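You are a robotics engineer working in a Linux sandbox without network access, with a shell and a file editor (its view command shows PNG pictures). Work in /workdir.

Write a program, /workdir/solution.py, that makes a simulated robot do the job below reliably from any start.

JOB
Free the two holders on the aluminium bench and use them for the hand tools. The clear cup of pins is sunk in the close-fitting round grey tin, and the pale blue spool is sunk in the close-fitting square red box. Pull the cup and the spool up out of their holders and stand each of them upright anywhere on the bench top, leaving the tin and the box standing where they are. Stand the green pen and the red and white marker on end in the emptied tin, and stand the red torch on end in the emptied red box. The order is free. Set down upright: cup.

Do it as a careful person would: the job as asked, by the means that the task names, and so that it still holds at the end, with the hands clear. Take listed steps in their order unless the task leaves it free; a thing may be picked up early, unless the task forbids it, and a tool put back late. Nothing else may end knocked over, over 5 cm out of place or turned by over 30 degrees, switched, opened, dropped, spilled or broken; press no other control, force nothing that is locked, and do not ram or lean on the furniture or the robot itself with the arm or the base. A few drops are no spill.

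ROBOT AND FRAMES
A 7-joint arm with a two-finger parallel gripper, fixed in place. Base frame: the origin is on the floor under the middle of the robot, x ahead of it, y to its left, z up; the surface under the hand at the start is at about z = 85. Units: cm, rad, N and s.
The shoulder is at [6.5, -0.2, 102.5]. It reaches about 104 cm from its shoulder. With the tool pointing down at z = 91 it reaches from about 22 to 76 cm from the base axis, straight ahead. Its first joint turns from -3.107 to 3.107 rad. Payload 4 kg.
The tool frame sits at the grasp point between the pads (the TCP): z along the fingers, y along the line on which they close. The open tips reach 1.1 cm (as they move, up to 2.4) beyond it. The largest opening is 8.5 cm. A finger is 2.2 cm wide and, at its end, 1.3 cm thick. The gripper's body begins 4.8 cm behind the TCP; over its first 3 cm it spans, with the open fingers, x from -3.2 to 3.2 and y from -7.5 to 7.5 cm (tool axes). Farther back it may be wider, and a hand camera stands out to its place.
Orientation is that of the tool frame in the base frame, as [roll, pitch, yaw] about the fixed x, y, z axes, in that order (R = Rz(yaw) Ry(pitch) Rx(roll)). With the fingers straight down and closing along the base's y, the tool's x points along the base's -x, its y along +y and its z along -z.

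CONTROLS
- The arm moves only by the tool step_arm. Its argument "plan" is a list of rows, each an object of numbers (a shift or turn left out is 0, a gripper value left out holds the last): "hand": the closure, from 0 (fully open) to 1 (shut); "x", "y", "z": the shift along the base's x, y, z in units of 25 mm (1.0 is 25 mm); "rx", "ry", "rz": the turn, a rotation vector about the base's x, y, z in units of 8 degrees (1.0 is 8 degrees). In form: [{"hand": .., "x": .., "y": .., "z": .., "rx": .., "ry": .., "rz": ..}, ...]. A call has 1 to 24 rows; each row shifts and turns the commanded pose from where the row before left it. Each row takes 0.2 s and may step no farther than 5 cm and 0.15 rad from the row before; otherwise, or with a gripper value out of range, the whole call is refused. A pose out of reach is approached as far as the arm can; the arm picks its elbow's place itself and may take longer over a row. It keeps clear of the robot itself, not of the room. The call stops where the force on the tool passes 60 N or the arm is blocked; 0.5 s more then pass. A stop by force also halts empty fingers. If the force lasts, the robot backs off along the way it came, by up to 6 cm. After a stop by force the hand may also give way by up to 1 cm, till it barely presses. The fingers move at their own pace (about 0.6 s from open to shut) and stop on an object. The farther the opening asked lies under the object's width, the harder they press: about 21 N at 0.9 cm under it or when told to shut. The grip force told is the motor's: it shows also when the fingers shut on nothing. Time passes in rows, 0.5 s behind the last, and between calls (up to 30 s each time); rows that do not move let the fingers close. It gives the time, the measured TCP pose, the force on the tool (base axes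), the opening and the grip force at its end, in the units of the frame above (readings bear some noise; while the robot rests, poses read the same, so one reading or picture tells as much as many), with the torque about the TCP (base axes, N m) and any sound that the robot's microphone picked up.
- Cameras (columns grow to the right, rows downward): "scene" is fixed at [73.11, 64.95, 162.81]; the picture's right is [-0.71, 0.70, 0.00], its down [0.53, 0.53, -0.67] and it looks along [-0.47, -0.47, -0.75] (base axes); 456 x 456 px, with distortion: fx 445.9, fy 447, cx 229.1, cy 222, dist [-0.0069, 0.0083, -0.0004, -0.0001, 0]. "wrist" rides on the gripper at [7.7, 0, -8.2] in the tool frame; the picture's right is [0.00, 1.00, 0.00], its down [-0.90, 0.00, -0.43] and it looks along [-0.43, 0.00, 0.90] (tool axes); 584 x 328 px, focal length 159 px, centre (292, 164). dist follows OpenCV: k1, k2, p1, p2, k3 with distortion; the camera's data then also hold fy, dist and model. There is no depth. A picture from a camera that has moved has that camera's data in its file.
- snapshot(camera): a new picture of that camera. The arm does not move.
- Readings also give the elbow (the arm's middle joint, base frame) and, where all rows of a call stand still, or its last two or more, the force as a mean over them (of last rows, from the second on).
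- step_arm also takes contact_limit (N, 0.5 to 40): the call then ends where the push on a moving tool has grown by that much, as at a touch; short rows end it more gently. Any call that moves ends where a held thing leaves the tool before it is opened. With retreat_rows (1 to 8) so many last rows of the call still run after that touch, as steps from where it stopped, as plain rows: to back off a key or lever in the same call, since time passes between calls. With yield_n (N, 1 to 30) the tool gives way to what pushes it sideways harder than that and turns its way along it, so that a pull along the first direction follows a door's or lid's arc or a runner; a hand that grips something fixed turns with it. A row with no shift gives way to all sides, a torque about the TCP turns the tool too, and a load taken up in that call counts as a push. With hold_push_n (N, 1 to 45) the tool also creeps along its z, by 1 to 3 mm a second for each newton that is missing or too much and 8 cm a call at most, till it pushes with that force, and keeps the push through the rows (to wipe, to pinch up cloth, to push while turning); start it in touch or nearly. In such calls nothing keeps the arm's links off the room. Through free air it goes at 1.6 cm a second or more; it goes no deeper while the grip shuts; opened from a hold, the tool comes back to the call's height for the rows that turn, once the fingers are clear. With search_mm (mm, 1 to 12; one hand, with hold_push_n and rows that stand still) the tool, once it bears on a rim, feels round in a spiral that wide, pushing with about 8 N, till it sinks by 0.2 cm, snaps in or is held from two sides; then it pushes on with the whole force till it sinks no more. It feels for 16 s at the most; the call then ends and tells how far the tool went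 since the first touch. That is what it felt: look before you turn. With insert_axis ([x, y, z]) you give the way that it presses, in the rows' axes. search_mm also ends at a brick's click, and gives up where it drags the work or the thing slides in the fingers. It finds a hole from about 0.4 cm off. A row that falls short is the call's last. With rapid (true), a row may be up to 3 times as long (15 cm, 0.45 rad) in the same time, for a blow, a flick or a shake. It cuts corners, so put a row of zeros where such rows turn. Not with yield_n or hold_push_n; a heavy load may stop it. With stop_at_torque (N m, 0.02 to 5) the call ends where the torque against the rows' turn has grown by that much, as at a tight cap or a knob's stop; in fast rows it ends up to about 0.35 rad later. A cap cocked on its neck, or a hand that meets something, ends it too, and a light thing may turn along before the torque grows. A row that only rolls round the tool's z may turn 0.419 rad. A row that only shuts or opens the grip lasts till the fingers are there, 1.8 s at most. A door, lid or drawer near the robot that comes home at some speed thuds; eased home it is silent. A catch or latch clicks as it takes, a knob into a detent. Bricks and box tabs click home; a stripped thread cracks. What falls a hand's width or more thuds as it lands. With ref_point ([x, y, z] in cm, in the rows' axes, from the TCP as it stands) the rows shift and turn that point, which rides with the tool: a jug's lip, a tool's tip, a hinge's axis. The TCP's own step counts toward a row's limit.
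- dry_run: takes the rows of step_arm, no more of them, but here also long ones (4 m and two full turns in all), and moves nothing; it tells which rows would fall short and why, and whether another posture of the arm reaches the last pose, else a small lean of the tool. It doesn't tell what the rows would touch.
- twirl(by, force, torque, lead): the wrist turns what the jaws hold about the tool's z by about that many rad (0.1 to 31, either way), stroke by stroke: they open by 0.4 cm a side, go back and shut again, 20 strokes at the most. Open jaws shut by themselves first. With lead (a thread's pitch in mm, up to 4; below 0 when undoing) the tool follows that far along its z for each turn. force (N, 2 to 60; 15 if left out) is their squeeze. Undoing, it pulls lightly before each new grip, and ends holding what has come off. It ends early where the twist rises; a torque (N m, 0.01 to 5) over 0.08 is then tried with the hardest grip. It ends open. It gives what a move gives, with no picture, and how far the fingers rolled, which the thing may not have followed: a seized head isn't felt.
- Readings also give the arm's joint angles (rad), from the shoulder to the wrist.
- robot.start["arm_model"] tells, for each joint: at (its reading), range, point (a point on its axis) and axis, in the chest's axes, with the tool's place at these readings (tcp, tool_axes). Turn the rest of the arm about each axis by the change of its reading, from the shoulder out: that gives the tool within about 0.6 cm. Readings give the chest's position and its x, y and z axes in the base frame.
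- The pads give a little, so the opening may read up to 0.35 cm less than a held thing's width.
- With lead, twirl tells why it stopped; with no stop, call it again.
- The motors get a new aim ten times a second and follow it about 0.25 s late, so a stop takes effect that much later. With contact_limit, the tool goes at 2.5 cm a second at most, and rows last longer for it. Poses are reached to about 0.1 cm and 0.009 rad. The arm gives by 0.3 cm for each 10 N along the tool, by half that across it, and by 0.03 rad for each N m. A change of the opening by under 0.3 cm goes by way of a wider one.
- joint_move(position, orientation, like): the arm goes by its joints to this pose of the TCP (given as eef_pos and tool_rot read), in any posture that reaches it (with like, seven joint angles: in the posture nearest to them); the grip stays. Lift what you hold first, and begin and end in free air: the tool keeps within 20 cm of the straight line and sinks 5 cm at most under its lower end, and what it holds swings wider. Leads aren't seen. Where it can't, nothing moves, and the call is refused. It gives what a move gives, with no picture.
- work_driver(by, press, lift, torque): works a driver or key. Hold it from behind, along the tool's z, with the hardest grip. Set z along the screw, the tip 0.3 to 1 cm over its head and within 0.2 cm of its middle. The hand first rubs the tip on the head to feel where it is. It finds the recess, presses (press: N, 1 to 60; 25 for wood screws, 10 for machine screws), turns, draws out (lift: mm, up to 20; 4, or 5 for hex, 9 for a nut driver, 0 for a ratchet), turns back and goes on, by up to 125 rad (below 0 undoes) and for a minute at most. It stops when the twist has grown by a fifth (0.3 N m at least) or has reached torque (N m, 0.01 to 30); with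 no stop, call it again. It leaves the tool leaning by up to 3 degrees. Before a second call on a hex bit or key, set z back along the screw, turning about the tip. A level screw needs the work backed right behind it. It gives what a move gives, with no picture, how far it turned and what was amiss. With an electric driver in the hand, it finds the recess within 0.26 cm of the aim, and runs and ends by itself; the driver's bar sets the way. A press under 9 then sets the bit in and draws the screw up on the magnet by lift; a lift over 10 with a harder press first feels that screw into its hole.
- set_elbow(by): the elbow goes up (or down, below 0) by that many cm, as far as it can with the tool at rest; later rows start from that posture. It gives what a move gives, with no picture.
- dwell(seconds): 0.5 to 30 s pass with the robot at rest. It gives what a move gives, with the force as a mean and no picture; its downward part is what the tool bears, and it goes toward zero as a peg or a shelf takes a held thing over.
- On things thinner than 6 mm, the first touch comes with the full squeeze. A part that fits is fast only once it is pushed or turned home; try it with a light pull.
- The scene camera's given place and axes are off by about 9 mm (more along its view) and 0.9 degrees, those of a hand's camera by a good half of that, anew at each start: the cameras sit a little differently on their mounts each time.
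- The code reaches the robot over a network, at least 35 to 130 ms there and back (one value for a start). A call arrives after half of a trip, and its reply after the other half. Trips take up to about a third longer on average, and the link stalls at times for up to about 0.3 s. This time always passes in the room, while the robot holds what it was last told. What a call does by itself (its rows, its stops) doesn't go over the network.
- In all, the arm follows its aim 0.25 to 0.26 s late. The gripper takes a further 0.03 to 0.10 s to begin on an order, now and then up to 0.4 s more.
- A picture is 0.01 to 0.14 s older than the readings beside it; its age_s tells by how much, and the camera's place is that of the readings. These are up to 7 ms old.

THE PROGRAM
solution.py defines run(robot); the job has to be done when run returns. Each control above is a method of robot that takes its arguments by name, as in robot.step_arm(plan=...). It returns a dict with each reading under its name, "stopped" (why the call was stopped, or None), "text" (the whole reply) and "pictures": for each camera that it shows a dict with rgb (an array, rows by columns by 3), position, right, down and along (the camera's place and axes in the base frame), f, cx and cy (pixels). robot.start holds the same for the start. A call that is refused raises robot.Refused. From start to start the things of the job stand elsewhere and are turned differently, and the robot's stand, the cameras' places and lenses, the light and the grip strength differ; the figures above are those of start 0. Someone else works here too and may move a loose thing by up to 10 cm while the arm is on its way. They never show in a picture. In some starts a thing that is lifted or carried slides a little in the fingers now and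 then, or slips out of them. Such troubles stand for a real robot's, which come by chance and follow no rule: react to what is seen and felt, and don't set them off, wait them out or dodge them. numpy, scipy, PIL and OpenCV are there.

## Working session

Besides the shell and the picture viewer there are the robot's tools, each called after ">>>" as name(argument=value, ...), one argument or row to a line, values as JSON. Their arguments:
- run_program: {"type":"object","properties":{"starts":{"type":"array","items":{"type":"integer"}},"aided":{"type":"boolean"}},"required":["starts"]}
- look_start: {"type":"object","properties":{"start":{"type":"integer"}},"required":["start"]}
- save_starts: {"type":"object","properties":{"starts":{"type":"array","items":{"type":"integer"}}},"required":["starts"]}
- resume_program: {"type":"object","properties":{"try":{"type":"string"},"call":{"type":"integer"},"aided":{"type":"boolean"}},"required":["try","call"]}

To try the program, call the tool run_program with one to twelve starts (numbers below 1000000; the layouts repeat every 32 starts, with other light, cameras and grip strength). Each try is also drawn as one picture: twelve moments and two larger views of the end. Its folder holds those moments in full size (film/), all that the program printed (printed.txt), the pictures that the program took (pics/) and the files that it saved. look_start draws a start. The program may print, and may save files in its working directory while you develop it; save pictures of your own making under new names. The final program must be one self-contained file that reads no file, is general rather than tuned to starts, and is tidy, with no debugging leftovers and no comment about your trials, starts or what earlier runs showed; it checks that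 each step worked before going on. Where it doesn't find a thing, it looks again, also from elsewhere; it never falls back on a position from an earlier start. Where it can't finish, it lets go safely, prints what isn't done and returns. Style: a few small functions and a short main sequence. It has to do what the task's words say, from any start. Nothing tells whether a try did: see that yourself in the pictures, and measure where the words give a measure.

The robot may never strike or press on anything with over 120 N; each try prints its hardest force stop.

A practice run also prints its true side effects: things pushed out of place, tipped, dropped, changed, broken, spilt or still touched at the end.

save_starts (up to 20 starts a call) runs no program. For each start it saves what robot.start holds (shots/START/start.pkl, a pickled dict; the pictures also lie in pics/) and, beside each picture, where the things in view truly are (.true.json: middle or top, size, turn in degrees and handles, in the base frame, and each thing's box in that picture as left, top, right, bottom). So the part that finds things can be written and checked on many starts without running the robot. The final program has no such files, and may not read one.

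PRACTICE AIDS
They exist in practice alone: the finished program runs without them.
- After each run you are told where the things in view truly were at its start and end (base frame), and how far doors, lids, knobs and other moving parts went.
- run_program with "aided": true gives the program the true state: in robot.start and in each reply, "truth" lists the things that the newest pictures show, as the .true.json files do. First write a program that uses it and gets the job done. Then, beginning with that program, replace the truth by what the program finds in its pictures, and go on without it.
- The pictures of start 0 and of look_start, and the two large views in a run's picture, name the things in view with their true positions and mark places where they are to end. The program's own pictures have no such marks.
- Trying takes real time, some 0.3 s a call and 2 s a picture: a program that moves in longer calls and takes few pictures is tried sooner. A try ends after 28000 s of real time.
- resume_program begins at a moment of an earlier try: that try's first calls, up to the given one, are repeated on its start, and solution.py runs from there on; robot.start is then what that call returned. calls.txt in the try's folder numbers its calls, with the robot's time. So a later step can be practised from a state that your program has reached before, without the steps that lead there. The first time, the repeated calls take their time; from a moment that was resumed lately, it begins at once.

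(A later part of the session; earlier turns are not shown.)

>>> run_program(
  starts=[10,11,15,16,17,19,20,21,24,25,26,27],
  aided=true,
)

```text
start 10: the program ran to its end; ended at 284 s after 144 calls; force stops 0; side effects: none; picture: runs/016_start10/film.png
truly, at the start (base frame, cm): pin cup middle [38.2, 24.1, 89.7], turned -45.0 degrees; aluminium bench top top [47.0, 44.0, 85.0], turned -45.0 degrees; sleeving spool middle [53.7, 18.4, 90.1], turned -45.0 degrees; marker pen middle [32.9, 51.8, 85.9], turned -142.0 degrees; scrap tin middle [38.2, 24.1, 88.5], turned -45.0 degrees; pen middle [14.7, 34.1, 85.5], turned -56.0 degrees; torch middle [43.8, 5.0, 87.2], turned 90.0 degrees; reject box middle [53.7, 18.4, 87.9], turned -45.0 degrees; hopper lid middle [16.8, 75.2, 99.0], turned to -0.0 degrees (shut 0.0, open 112.0); backlight button middle [5.4, 73.8, 88.4], slid to -0.0 (shut 0.0, open 0.4)
truly, at the end (base frame, cm): pin cup middle [42.5, 40.6, 89.3], turned -34.0 degrees; aluminium bench top top [47.0, 44.0, 85.0], turned -45.0 degrees; sleeving spool middle [63.7, 1.2, 89.7], turned -66.0 degrees; marker pen middle [38.3, 23.1, 92.1], turned 106.0 degrees; scrap tin middle [37.8, 24.5, 88.5], turned -45.0 degrees; pen middle [36.4, 27.1, 92.4], turned 121.0 degrees; torch middle [53.7, 18.1, 93.6], turned 114.0 degrees; reject box middle [53.7, 18.4, 87.9], turned -45.0 degrees; hopper lid middle [16.8, 75.2, 99.0], turned to -0.0 degrees (shut 0.0, open 112.0); backlight button middle [5.4, 73.8, 88.4], slid to -0.0 (shut 0.0, open 0.4); shake button middle [3.1, 76.1, 88.4], slid to -0.0 (shut 0.0, open 0.4); feed button middle [0.8, 78.4, 88.4], slid to -0.0 (shut 0.0, open 0.4)
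truly, parts that move: hopper lid turns from 0 (shut) to 112 (open) degrees: -0 at the start, -0 to -0 on the way, -0 at the end; backlight button slides from 0 (shut) to 4 (open) mm: -0 at the start, -0 to -0 on the way, -0 at the end; feed button slides from 0 (shut) to 4 (open) mm: -0 at the start, -0 to -0 on the way, -0 at the end; shake button slides from 0 (shut) to 4 (open) mm: -0 at the start, -0 to -0 on the way, -0 at the end
Done.

start 11: the program ran to its end; ended at 282 s after 142 calls; force stops 0; side effects: none; picture: runs/016_start11/film.png
truly, at the start (base frame, cm): pin cup middle [40.2, 30.5, 89.7], turned -45.0 degrees; aluminium bench top top [43.5, 40.5, 85.0], turned -45.0 degrees; sleeving spool middle [55.8, 24.8, 90.1], turned -45.0 degrees; marker pen middle [36.7, 56.9, 85.9], turned 1.0 degrees; scrap tin middle [40.2, 30.5, 88.5], turned -45.0 degrees; pen middle [24.6, 18.0, 85.5], turned 40.0 degrees; torch middle [43.4, -0.7, 87.2], turned -141.0 degrees; reject box middle [55.8, 24.8, 87.9], turned -45.0 degrees; pressed parts dish middle [68.9, 5.3, 85.4], turned -45.0 degrees
truly, at the end (base frame, cm): pin cup middle [22.9, 40.6, 89.3], turned -20.0 degrees; aluminium bench top top [43.5, 40.5, 85.0], turned -45.0 degrees; sleeving spool middle [55.9, 41.9, 89.7], turned -31.0 degrees; marker pen middle [40.6, 29.4, 92.1], turned 112.0 degrees; scrap tin middle [40.0, 30.9, 88.5], turned -44.0 degrees; pen middle [38.6, 33.5, 92.4], turned 120.0 degrees; torch middle [56.0, 24.4, 93.6], turned 114.0 degrees; reject box middle [55.8, 24.8, 87.9], turned -45.0 degrees; hopper lid middle [13.3, 71.7, 99.0], turned to -0.0 degrees (shut 0.0, open 112.0); backlight button middle [1.9, 70.2, 88.4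], slid to -0.0 (shut 0.0, open 0.4); shake button middle [-0.5, 72.5, 88.4], slid to -0.0 (shut 0.0, open 0.4); feed button middle [-2.8, 74.9, 88.4], slid to -0.0 (shut 0.0, open 0.4)
truly, parts that move: shake button slides from 0 (shut) to 4 (open) mm: -0 at the start, -0 to -0 on the way, -0 at the end; hopper lid turns from 0 (shut) to 112 (open) degrees: -0 at the start, -0 to -0 on the way, -0 at the end; backlight button slides from 0 (shut) to 4 (open) mm: -0 at the start, -0 to -0 on the way, -0 at the end; feed button slides from 0 (shut) to 4 (open) mm: -0 at the start, -0 to -0 on the way, -0 at the end
Done.

start 15: the program ran to its end; ended at 322 s after 164 calls; force stops 0; side effects: none; picture: runs/016_start15/film.png
truly, at the start (base frame, cm): pin cup middle [40.4, 30.4, 89.7], turned -45.0 degrees; aluminium bench top top [47.0, 36.9, 85.0], turned -45.0 degrees; sleeving spool middle [55.9, 24.7, 90.1], turned -45.0 degrees; marker pen middle [32.9, 50.6, 85.9], turned -74.0 degrees; scrap tin middle [40.4, 30.4, 88.5], turned -45.0 degrees; pen middle [4.9, 45.3, 85.5], turned -112.0 degrees; torch middle [53.8, 12.1, 87.2], turned 119.0 degrees; reject box middle [55.9, 24.7, 87.9], turned -45.0 degrees
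truly, at the end (base frame, cm): pin cup middle [17.0, 30.0, 89.3], turned -25.0 degrees; aluminium bench top top [47.0, 36.9, 85.0], turned -45.0 degrees; sleeving spool middle [55.4, 41.0, 89.7], turned -24.0 degrees; marker pen middle [40.8, 29.8, 92.1], turned 105.0 degrees; scrap tin middle [40.1, 30.8, 88.5], turned -45.0 degrees; pen middle [38.8, 33.5, 92.4], turned 113.0 degrees; torch middle [55.6, 24.0, 93.6], turned 114.0 degrees; reject box middle [55.4, 24.1, 87.9], turned -45.0 degrees; hopper lid middle [16.8, 68.2, 99.0], turned to -0.0 degrees (shut 0.0, open 112.0); backlight button middle [5.4, 66.7, 88.4], slid to -0.0 (shut 0.0, open 0.4); shake button middle [3.1, 69.0, 88.4], slid to -0.0 (shut 0.0, open 0.4); feed button middle [0.8, 71.3, 88.4], slid to -0.0 (shut 0.0, open 0.4)
truly, parts that move: hopper lid turns from 0 (shut) to 112 (open) degrees: -0 at the start, -0 to -0 on the way, -0 at the end; shake button slides from 0 (shut) to 4 (open) mm: -0 at the start, -0 to -0 on the way, -0 at the end; feed button slides from 0 (shut) to 4 (open) mm: -0 at the start, -0 to -0 on the way, -0 at the end; backlight button slides from 0 (shut) to 4 (open) mm: -0 at the start, -0 to -0 on the way, -0 at the end
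spool: it slipped out of the fingers
Done.

start 16: the program ran to its end; ended at 280 s after 143 calls; force stops 0; side effects: none; picture: runs/016_start16/film.png
truly, at the start (base frame, cm): pin cup middle [46.7, 24.0, 89.7], turned -45.0 degrees; aluminium bench top top [43.5, 40.4, 85.0], turned -45.0 degrees; sleeving spool middle [62.3, 18.3, 90.1], turned -45.0 degrees; marker pen middle [55.7, 38.5, 85.9], turned 69.0 degrees; scrap tin middle [46.7, 24.0, 88.5], turned -45.0 degrees; pen middle [31.0, 39.4, 85.5], turned -147.0 degrees; torch middle [59.5, -1.3, 87.2], turned -25.0 degrees; reject box middle [62.3, 18.3, 87.9], turned -45.0 degrees; pressed parts dish middle [68.9, 5.3, 85.4], turned -45.0 degrees
truly, at the end (base frame, cm): pin cup middle [26.9, 23.9, 89.3], turned -26.0 degrees; aluminium bench top top [43.5, 40.4, 85.0], turned -45.0 degrees; sleeving spool middle [62.1, 32.8, 89.7], turned -33.0 degrees; marker pen middle [47.2, 23.0, 92.1], turned 106.0 degrees; scrap tin middle [46.6, 24.5, 88.5], turned -46.0 degrees; pen middle [46.0, 27.5, 92.4], turned 102.0 degrees; torch middle [62.0, 18.1, 93.6], turned 39.0 degrees; reject box middle [62.3, 18.3, 87.9], turned -45.0 degrees; hopper lid middle [13.3, 71.7, 99.0], turned to -0.0 degrees (shut 0.0, open 112.0); backlight button middle [1.9, 70.2, 88.4], slid to -0.0 (shut 0.0, open 0.4); shake button middle [-0.4, 72.5, 88.4], slid to -0.0 (shut 0.0, open 0.4); feed button middle [-2.7, 74.9, 88.4], slid to -0.0 (shut 0.0, open 0.4)
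truly, parts that move: hopper lid turns from 0 (shut) to 112 (open) degrees: -0 at the start, -0 to -0 on the way, -0 at the end; shake button slides from 0 (shut) to 4 (open) mm: -0 at the start, -0 to -0 on the way, -0 at the end; backlight button slides from 0 (shut) to 4 (open) mm: -0 at the start, -0 to -0 on the way, -0 at the end; feed button slides from 0 (shut) to 4 (open) mm: -0 at the start, -0 to -0 on the way, -0 at the end
Done.

start 17: the program ran to its end; ended at 538 s after 245 calls; force stops 0; side effects: sleeve spool tipped; picture: runs/016_start17/film.png
truly, at the start (base frame, cm): pin cup middle [41.7, 34.6, 89.7], turned -45.0 degrees; aluminium bench top top [40.0, 44.0, 85.0], turned -45.0 degrees; sleeving spool middle [57.3, 29.0, 90.1], turned -45.0 degrees; marker pen middle [9.9, 54.0, 85.9], turned -99.0 degrees; scrap tin middle [41.7, 34.6, 88.5], turned -45.0 degrees; pen middle [34.9, 48.5, 85.5], turned -43.0 degrees; torch middle [43.4, -5.5, 87.2], turned -39.0 degrees; reject box middle [57.3, 29.0, 87.9], turned -45.0 degrees; pressed parts dish middle [65.4, 8.8, 85.4], turned -45.0 degrees
truly, at the end (base frame, cm): pin cup middle [22.4, 39.7, 89.3], turned -21.0 degrees; aluminium bench top top [40.0, 44.0, 85.0], turned -45.0 degrees; sleeving spool middle [47.7, 31.3, 88.4], turned -27.0 degrees; marker pen middle [42.5, 33.4, 92.1], turned 124.0 degrees; scrap tin middle [41.6, 34.9, 88.5], turned -45.0 degrees; pen middle [40.3, 37.5, 92.4], turned 120.0 degrees; torch middle [57.6, 28.9, 93.6], turned 148.0 degrees; reject box middle [57.3, 29.0, 87.9], turned -45.0 degrees; pressed parts dish middle [65.4, 8.8, 85.4], turned -45.0 degrees; light curtain test rod middle [78.4, 43.8,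 89.6], turned -45.0 degrees
truly, parts that move: hopper lid turns from 0 (shut) to 112 (open) degrees: -0 at the start, -0 to -0 on the way, -0 at the end; backlight button slides from 0 (shut) to 4 (open) mm: -0 at the start, -0 to -0 on the way, -0 at the end; shake button slides from 0 (shut) to 4 (open) mm: -0 at the start, -0 to -0 on the way, -0 at the end; feed button slides from 0 (shut) to 4 (open) mm: -0 at the start, -0 to -0 on the way, -0 at the end
spool: it slipped out of the fingers
torch: it slipped out of the fingers
pen: the fingers did not close on it
pen: it slipped out of the fingers
pen: its top end is hard to get at, so it is laid elsewhere first
Not put in place: spool.

start 19: the program ran to its end; ended at 481 s after 226 calls; force stops 0; side effects: none; picture: runs/016_start19/film.png
truly, at the start (base frame, cm): pin cup middle [42.0, 34.9, 89.7], turned -45.0 degrees; aluminium bench top top [39.9, 44.0, 85.0], turned -45.0 degrees; sleeving spool middle [57.5, 29.3, 90.1], turned -45.0 degrees; marker pen middle [29.8, 45.9, 85.9], turned -76.0 degrees; scrap tin middle [42.0, 34.9, 88.5], turned -45.0 degrees; pen middle [11.6, 31.4, 85.5], turned -43.0 degrees; torch middle [52.0, 4.3, 87.2], turned 86.0 degrees; reject box middle [57.5, 29.3, 87.9], turned -45.0 degrees; pressed parts dish middle [65.4, 8.9, 85.4], turned -45.0 degrees
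truly, at the end (base frame, cm): pin cup middle [36.1, 12.8, 89.3], turned -66.0 degrees; aluminium bench top top [39.9, 44.0, 85.0], turned -45.0 degrees; sleeving spool middle [53.1, 45.6, 89.7], turned -30.0 degrees; marker pen middle [42.3, 33.4, 92.1], turned 90.0 degrees; scrap tin middle [41.8, 35.1, 88.5], turned -46.0 degrees; pen middle [40.2, 37.6, 92.4], turned 119.0 degrees; torch middle [57.7, 29.0, 93.6], turned 54.0 degrees; reject box middle [57.5, 29.3, 87.9], turned -45.0 degrees; hopper lid middle [9.7, 75.2, 99.0], turned to -0.0 degrees (shut 0.0, open 112.0); backlight button middle [-1.7, 73.8, 88.4], slid to -0.0 (shut 0.0, open 0.4); shake button middle [-4.0, 76.1, 88.4], slid to -0.0 (shut 0.0, open 0.4); feed button middle [-6.3, 78.4, 88.4], slid to -0.0 (shut 0.0, open 0.4)
truly, parts that move: hopper lid turns from 0 (shut) to 112 (open) degrees: -0 at the start, -0 to -0 on the way, -0 at the end; backlight button slides from 0 (shut) to 4 (open) mm: -0 at the start, -0 to -0 on the way, -0 at the end; shake button slides from 0 (shut) to 4 (open) mm: -0 at the start, -0 to -0 on the way, -0 at the end; feed button slides from 0 (shut) to 4 (open) mm: -0 at the start, -0 to -0 on the way, -0 at the end
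pen: it slipped out of the fingers
pen: it slipped out of the fingers
pen: the fingers did not close on it
Done.

start 20: the program ran to its end; ended at 356 s after 177 calls; force stops 0; side effects: none; picture: runs/016_start20/film.png
truly, at the start (base frame, cm): pin cup middle [37.4, 33.3, 89.7], turned -45.0 degrees; aluminium bench top top [47.0, 36.9, 85.0], turned -45.0 degrees; sleeving spool middle [53.0, 27.6, 90.1], turned -45.0 degrees; marker pen middle [45.1, 47.0, 85.9], turned 84.0 degrees; scrap tin middle [37.4, 33.3, 88.5], turned -45.0 degrees; pen middle [16.3, 46.2, 85.5], turned -69.0 degrees; torch middle [41.6, 2.5, 87.2], turned -115.0 degrees; reject box middle [53.0, 27.6, 87.9], turned -45.0 degrees
truly, at the end (base frame, cm): pin cup middle [28.9, 48.1, 89.3], turned -28.0 degrees; aluminium bench top top [47.0, 36.9, 85.0], turned -45.0 degrees; sleeving spool middle [42.0, 21.4, 89.7], turned -44.0 degrees; marker pen middle [36.3, 33.5, 92.1], turned -16.0 degrees; scrap tin middle [38.0, 32.9, 88.5], turned -43.0 degrees; pen middle [40.6, 31.5, 92.4], turned -30.0 degrees; torch middle [53.1, 27.5, 93.6], turned 114.0 degrees; reject box middle [53.0, 27.6, 87.9], turned -45.0 degrees; pressed parts dish middle [72.5, 1.8, 85.4], turned -45.0 degrees
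truly, parts that move: hopper lid turns from 0 (shut) to 112 (open) degrees: -0 at the start, -0 to -0 on the way, -0 at the end; shake button slides from 0 (shut) to 4 (open) mm: -0 at the start, -0 to -0 on the way, -0 at the end; feed button slides from 0 (shut) to 4 (open) mm: -0 at the start, -0 to -0 on the way, -0 at the end; backlight button slides from 0 (shut) to 4 (open) mm: -0 at the start, -0 to -0 on the way, -0 at the end
pen: its top end is hard to get at, so it is laid elsewhere first
Done.

start 21: the program ran to its end; ended at 278 s after 140 calls; force stops 0; side effects: none; picture: runs/016_start21/film.png
truly, at the start (base frame, cm): pin cup middle [53.1, 31.9, 89.7], turned -45.0 degrees; aluminium bench top top [50.5, 40.5, 85.0], turned -45.0 degrees; sleeving spool middle [68.6, 26.3, 90.1], turned -45.0 degrees; marker pen middle [28.0, 41.6, 85.9], turned 68.0 degrees; scrap tin middle [53.1, 31.9, 88.5], turned -45.0 degrees; pen middle [29.2, 31.9, 85.5], turned 31.0 degrees; torch middle [45.6, 7.7, 87.2], turned -94.0 degrees; reject box middle [68.6, 26.3, 87.9], turned -45.0 degrees; hopper lid middle [20.3, 71.7, 99.0], turned to -0.0 degrees (shut 0.0, open 112.0); backlight button middle [8.9, 70.2, 88.4], slid to -0.0 (shut 0.0, open 0.4); shake button middle [6.6, 72.6, 88.4], slid to -0.0 (shut 0.0, open 0.4)
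truly, at the end (base frame, cm): pin cup middle [44.2, 40.8, 89.3], turned -32.0 degrees; aluminium bench top top [50.5, 40.5, 85.0], turned -45.0 degrees; sleeving spool middle [57.9, 20.3, 89.7], turned -46.0 degrees; marker pen middle [52.9, 30.9, 92.1], turned 80.0 degrees; scrap tin middle [53.5, 32.6, 88.5], turned -46.0 degrees; pen middle [55.2, 35.1, 92.4], turned 71.0 degrees; torch middle [68.4, 26.3, 93.6], turned -36.0 degrees; reject box middle [68.6, 26.3, 87.9], turned -45.0 degrees; hopper lid middle [20.3, 71.7, 99.0], turned to -0.0 degrees (shut 0.0, open 112.0); backlight button middle [8.9, 70.2, 88.4], slid to -0.0 (shut 0.0, open 0.4); shake button middle [6.6, 72.6, 88.4], slid to -0.0 (shut 0.0, open 0.4); feed button middle [4.3, 74.9, 88.4], slid to -0.0 (shut 0.0, open 0.4)
truly, parts that move: hopper lid turns from 0 (shut) to 112 (open) degrees: -0 at the start, -0 to -0 on the way, -0 at the end; backlight button slides from 0 (shut) to 4 (open) mm: -0 at the start, -0 to -0 on the way, -0 at the end; shake button slides from 0 (shut) to 4 (open) mm: -0 at the start, -0 to -0 on the way, -0 at the end; feed button slides from 0 (shut) to 4 (open) mm: -0 at the start, -0 to -0 on the way, -0 at the end
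Done.

start 24: the program ran to its end; ended at 288 s after 142 calls; force stops 0; side effects: none; picture: runs/016_start24/film.png
truly, at the start (base frame, cm): pin cup middle [37.8, 32.9, 89.7], turned -45.0 degrees; aluminium bench top top [43.5, 40.4, 85.0], turned -45.0 degrees; sleeving spool middle [53.4, 27.2, 90.1], turned -45.0 degrees; marker pen middle [7.7, 42.2, 85.9], turned -121.0 degrees; scrap tin middle [37.8, 32.9, 88.5], turned -45.0 degrees; pen middle [34.9, 54.0, 85.5], turned 159.0 degrees; torch middle [22.6, 19.1, 87.2], turned 32.0 degrees; reject box middle [53.4, 27.2, 87.9], turned -45.0 degrees
truly, at the end (base frame, cm): pin cup middle [21.4, 37.3, 89.3], turned -24.0 degrees; aluminium bench top top [43.5, 40.4, 85.0], turned -45.0 degrees; sleeving spool middle [47.5, 5.1, 89.7], turned -68.0 degrees; marker pen middle [37.0, 33.2, 92.1], turned -29.0 degrees; scrap tin middle [38.1, 32.7, 88.5], turned -45.0 degrees; pen middle [40.7, 31.2, 92.4], turned -35.0 degrees; torch middle [53.3, 27.8, 93.6], turned 124.0 degrees; reject box middle [53.4, 27.2, 87.9], turned -45.0 degrees; pressed parts dish middle [68.9, 5.3, 85.4], turned -45.0 degrees; light curtain test rod middle [74.5, 42.1, 89.6], turned -45.0 degrees
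truly, parts that move: hopper lid turns from 0 (shut) to 112 (open) degrees: -0 at the start, -0 to -0 on the way, -0 at the end; shake button slides from 0 (shut) to 4 (open) mm: -0 at the start, -0 to -0 on the way, -0 at the end; feed button slides from 0 (shut) to 4 (open) mm: -0 at the start, -0 to -0 on the way, -0 at the end; backlight button slides from 0 (shut) to 4 (open) mm: -0 at the start, -0 to -0 on the way, -0 at the end
Done.

start 25: the program ran to its end; ended at 264 s after 135 calls; force stops 0; side effects: none; picture: runs/016_start25/film.png
truly, at the start (base frame, cm): pin cup middle [33.3, 26.2, 89.7], turned -45.0 degrees; aluminium bench top top [39.9, 44.0, 85.0], turned -45.0 degrees; sleeving spool middle [48.9, 20.6, 90.1], turned -45.0 degrees; marker pen middle [22.8, 34.5, 85.9], turned 128.0 degrees; scrap tin middle [33.3, 26.2, 88.5], turned -45.0 degrees; pen middle [14.8, 28.9, 85.5], turned 114.0 degrees; torch middle [45.0, -0.1, 87.2], turned -170.0 degrees; reject box middle [48.9, 20.6, 87.9], turned -45.0 degrees; hopper lid middle [9.7, 75.2, 99.0], turned to -0.0 degrees (shut 0.0, open 112.0)
truly, at the end (base frame, cm): pin cup middle [40.8, 13.5, 89.3], turned -71.0 degrees; aluminium bench top top [39.9, 44.0, 85.0], turned -45.0 degrees; sleeving spool middle [54.0, 39.9, 89.7], turned -31.0 degrees; marker pen middle [33.9, 25.0, 92.1], turned 125.0 degrees; scrap tin middle [33.1, 26.5, 88.5], turned -45.0 degrees; pen middle [31.7, 29.1, 92.4], turned 118.0 degrees; torch middle [48.8, 20.6, 93.6], turned -51.0 degrees; reject box middle [48.8, 20.6, 87.9], turned -45.0 degrees; hopper lid middle [9.7, 75.2, 99.0], turned to -0.0 degrees (shut 0.0, open 112.0); backlight button middle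 [-1.7, 73.8, 88.4], slid to -0.0 (shut 0.0, open 0.4); shake button middle [-4.0, 76.1, 88.4], slid to -0.0 (shut 0.0, open 0.4); feed button middle [-6.3, 78.4, 88.4], slid to -0.0 (shut 0.0, open 0.4)
truly, parts that move: hopper lid turns from 0 (shut) to 112 (open) degrees: -0 at the start, -0 to -0 on the way, -0 at the end; backlight button slides from 0 (shut) to 4 (open) mm: -0 at the start, -0 to -0 on the way, -0 at the end; shake button slides from 0 (shut) to 4 (open) mm: -0 at the start, -0 to -0 on the way, -0 at the end; feed button slides from 0 (shut) to 4 (open) mm: -0 at the start, -0 to -0 on the way, -0 at the end
Done.

start 26: the program ran to its end; ended at 275 s after 143 calls; force stops 0; side effects: none; picture: runs/016_start26/film.png
truly, at the start (base frame, cm): pin cup middle [52.2, 31.0, 89.7], turned -45.0 degrees; aluminium bench top top [50.5, 40.5, 85.0], turned -45.0 degrees; sleeving spool middle [67.7, 25.3, 90.1], turned -45.0 degrees; marker pen middle [54.1, 45.1, 85.9], turned -102.0 degrees; scrap tin middle [52.2, 31.0, 88.5], turned -45.0 degrees; pen middle [25.1, 42.6, 85.5], turned -122.0 degrees; torch middle [32.8, 17.4, 87.2], turned -179.0 degrees; reject box middle [67.7, 25.3, 87.9], turned -45.0 degrees
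truly, at the end (base frame, cm): pin cup middle [58.1, 8.9, 89.3], turned -70.0 degrees; aluminium bench top top [50.5, 40.5, 85.0], turned -45.0 degrees; sleeving spool middle [57.0, 19.0, 89.7], turned -46.0 degrees; marker pen middle [51.2, 31.3, 92.1], turned -26.0 degrees; scrap tin middle [52.7, 30.6, 88.5], turned -44.0 degrees; pen middle [55.2, 28.9, 92.4], turned -24.0 degrees; torch middle [67.6, 25.5, 93.6], turned -51.0 degrees; reject box middle [67.7, 25.3, 87.9], turned -45.0 degrees; pressed parts dish middle [76.0, 5.3, 85.4], turned -45.0 degrees
truly, parts that move: hopper lid turns from 0 (shut) to 112 (open) degrees: -0 at the start, -0 to -0 on the way, -0 at the end; shake button slides from 0 (shut) to 4 (open) mm: -0 at the start, -0 to -0 on the way, -0 at the end; feed button slides from 0 (shut) to 4 (open) mm: -0 at the start, -0 to -0 on the way, -0 at the end; backlight button slides from 0 (shut) to 4 (open) mm: -0 at the start, -0 to -0 on the way, -0 at the end
Done.

start 27: the program ran to its end; ended at 779 s after 344 calls; force stops 0; side effects: none; picture: runs/016_start27/film.png
truly, at the start (base frame, cm): pin cup middle [48.9, 34.8, 89.7], turned -45.0 degrees; aluminium bench top top [47.0, 44.0, 85.0], turned -45.0 degrees; sleeving spool middle [64.5, 29.2, 90.1], turned -45.0 degrees; marker pen middle [23.5, 59.9, 85.9], turned -87.0 degrees; scrap tin middle [48.9, 34.8, 88.5], turned -45.0 degrees; pen middle [22.4, 26.7, 85.5], turned 89.0 degrees; torch middle [63.4, -0.5, 87.2], turned 78.0 degrees; reject box middle [64.5, 29.2, 87.9], turned -45.0 degrees; pressed parts dish middle [72.5, 8.9, 85.4], turned -45.0 degrees
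truly, at the end (base frame, cm): pin cup middle [48.9, 12.0, 89.3], turned -72.0 degrees; aluminium bench top top [47.0, 44.0, 85.0], turned -45.0 degrees; sleeving spool middle [64.4, 41.6, 89.7], turned -38.0 degrees; marker pen middle [46.9, 34.4, 91.3], turned -126.0 degrees; scrap tin middle [48.7, 35.1, 88.5], turned -46.0 degrees; pen middle [47.9, 33.4, 90.7], turned -135.0 degrees; torch middle [69.1, 32.6, 89.6], turned 32.0 degrees; reject box middle [61.1, 26.5, 87.9], turned -52.0 degrees; hopper lid middle [16.8, 75.2, 99.0], turned to -0.0 degrees (shut 0.0, open 112.0); backlight button middle [5.4, 73.8, 88.4], slid to -0.0 (shut 0.0, open 0.4)
truly, parts that move: hopper lid turns from 0 (shut) to 112 (open) degrees: -0 at the start, -0 to -0 on the way, -0 at the end; backlight button slides from 0 (shut) to 4 (open) mm: -0 at the start, -0 to -0 on the way, -0 at the end; shake button slides from 0 (shut) to 4 (open) mm: -0 at the start, -0 to -0 on the way, -0 at the end; feed button slides from 0 (shut) to 4 (open) mm: -0 at the start, -0 to -0 on the way, -0 at the end
torch: the fingers met something
torch: the fingers met something
torch: there is no way to get at the torch
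torch: the torch could not be reached
torch: the fingers met something
torch: there is no way to get at the torch
torch: the torch could not be reached
Not put in place: torch.
```

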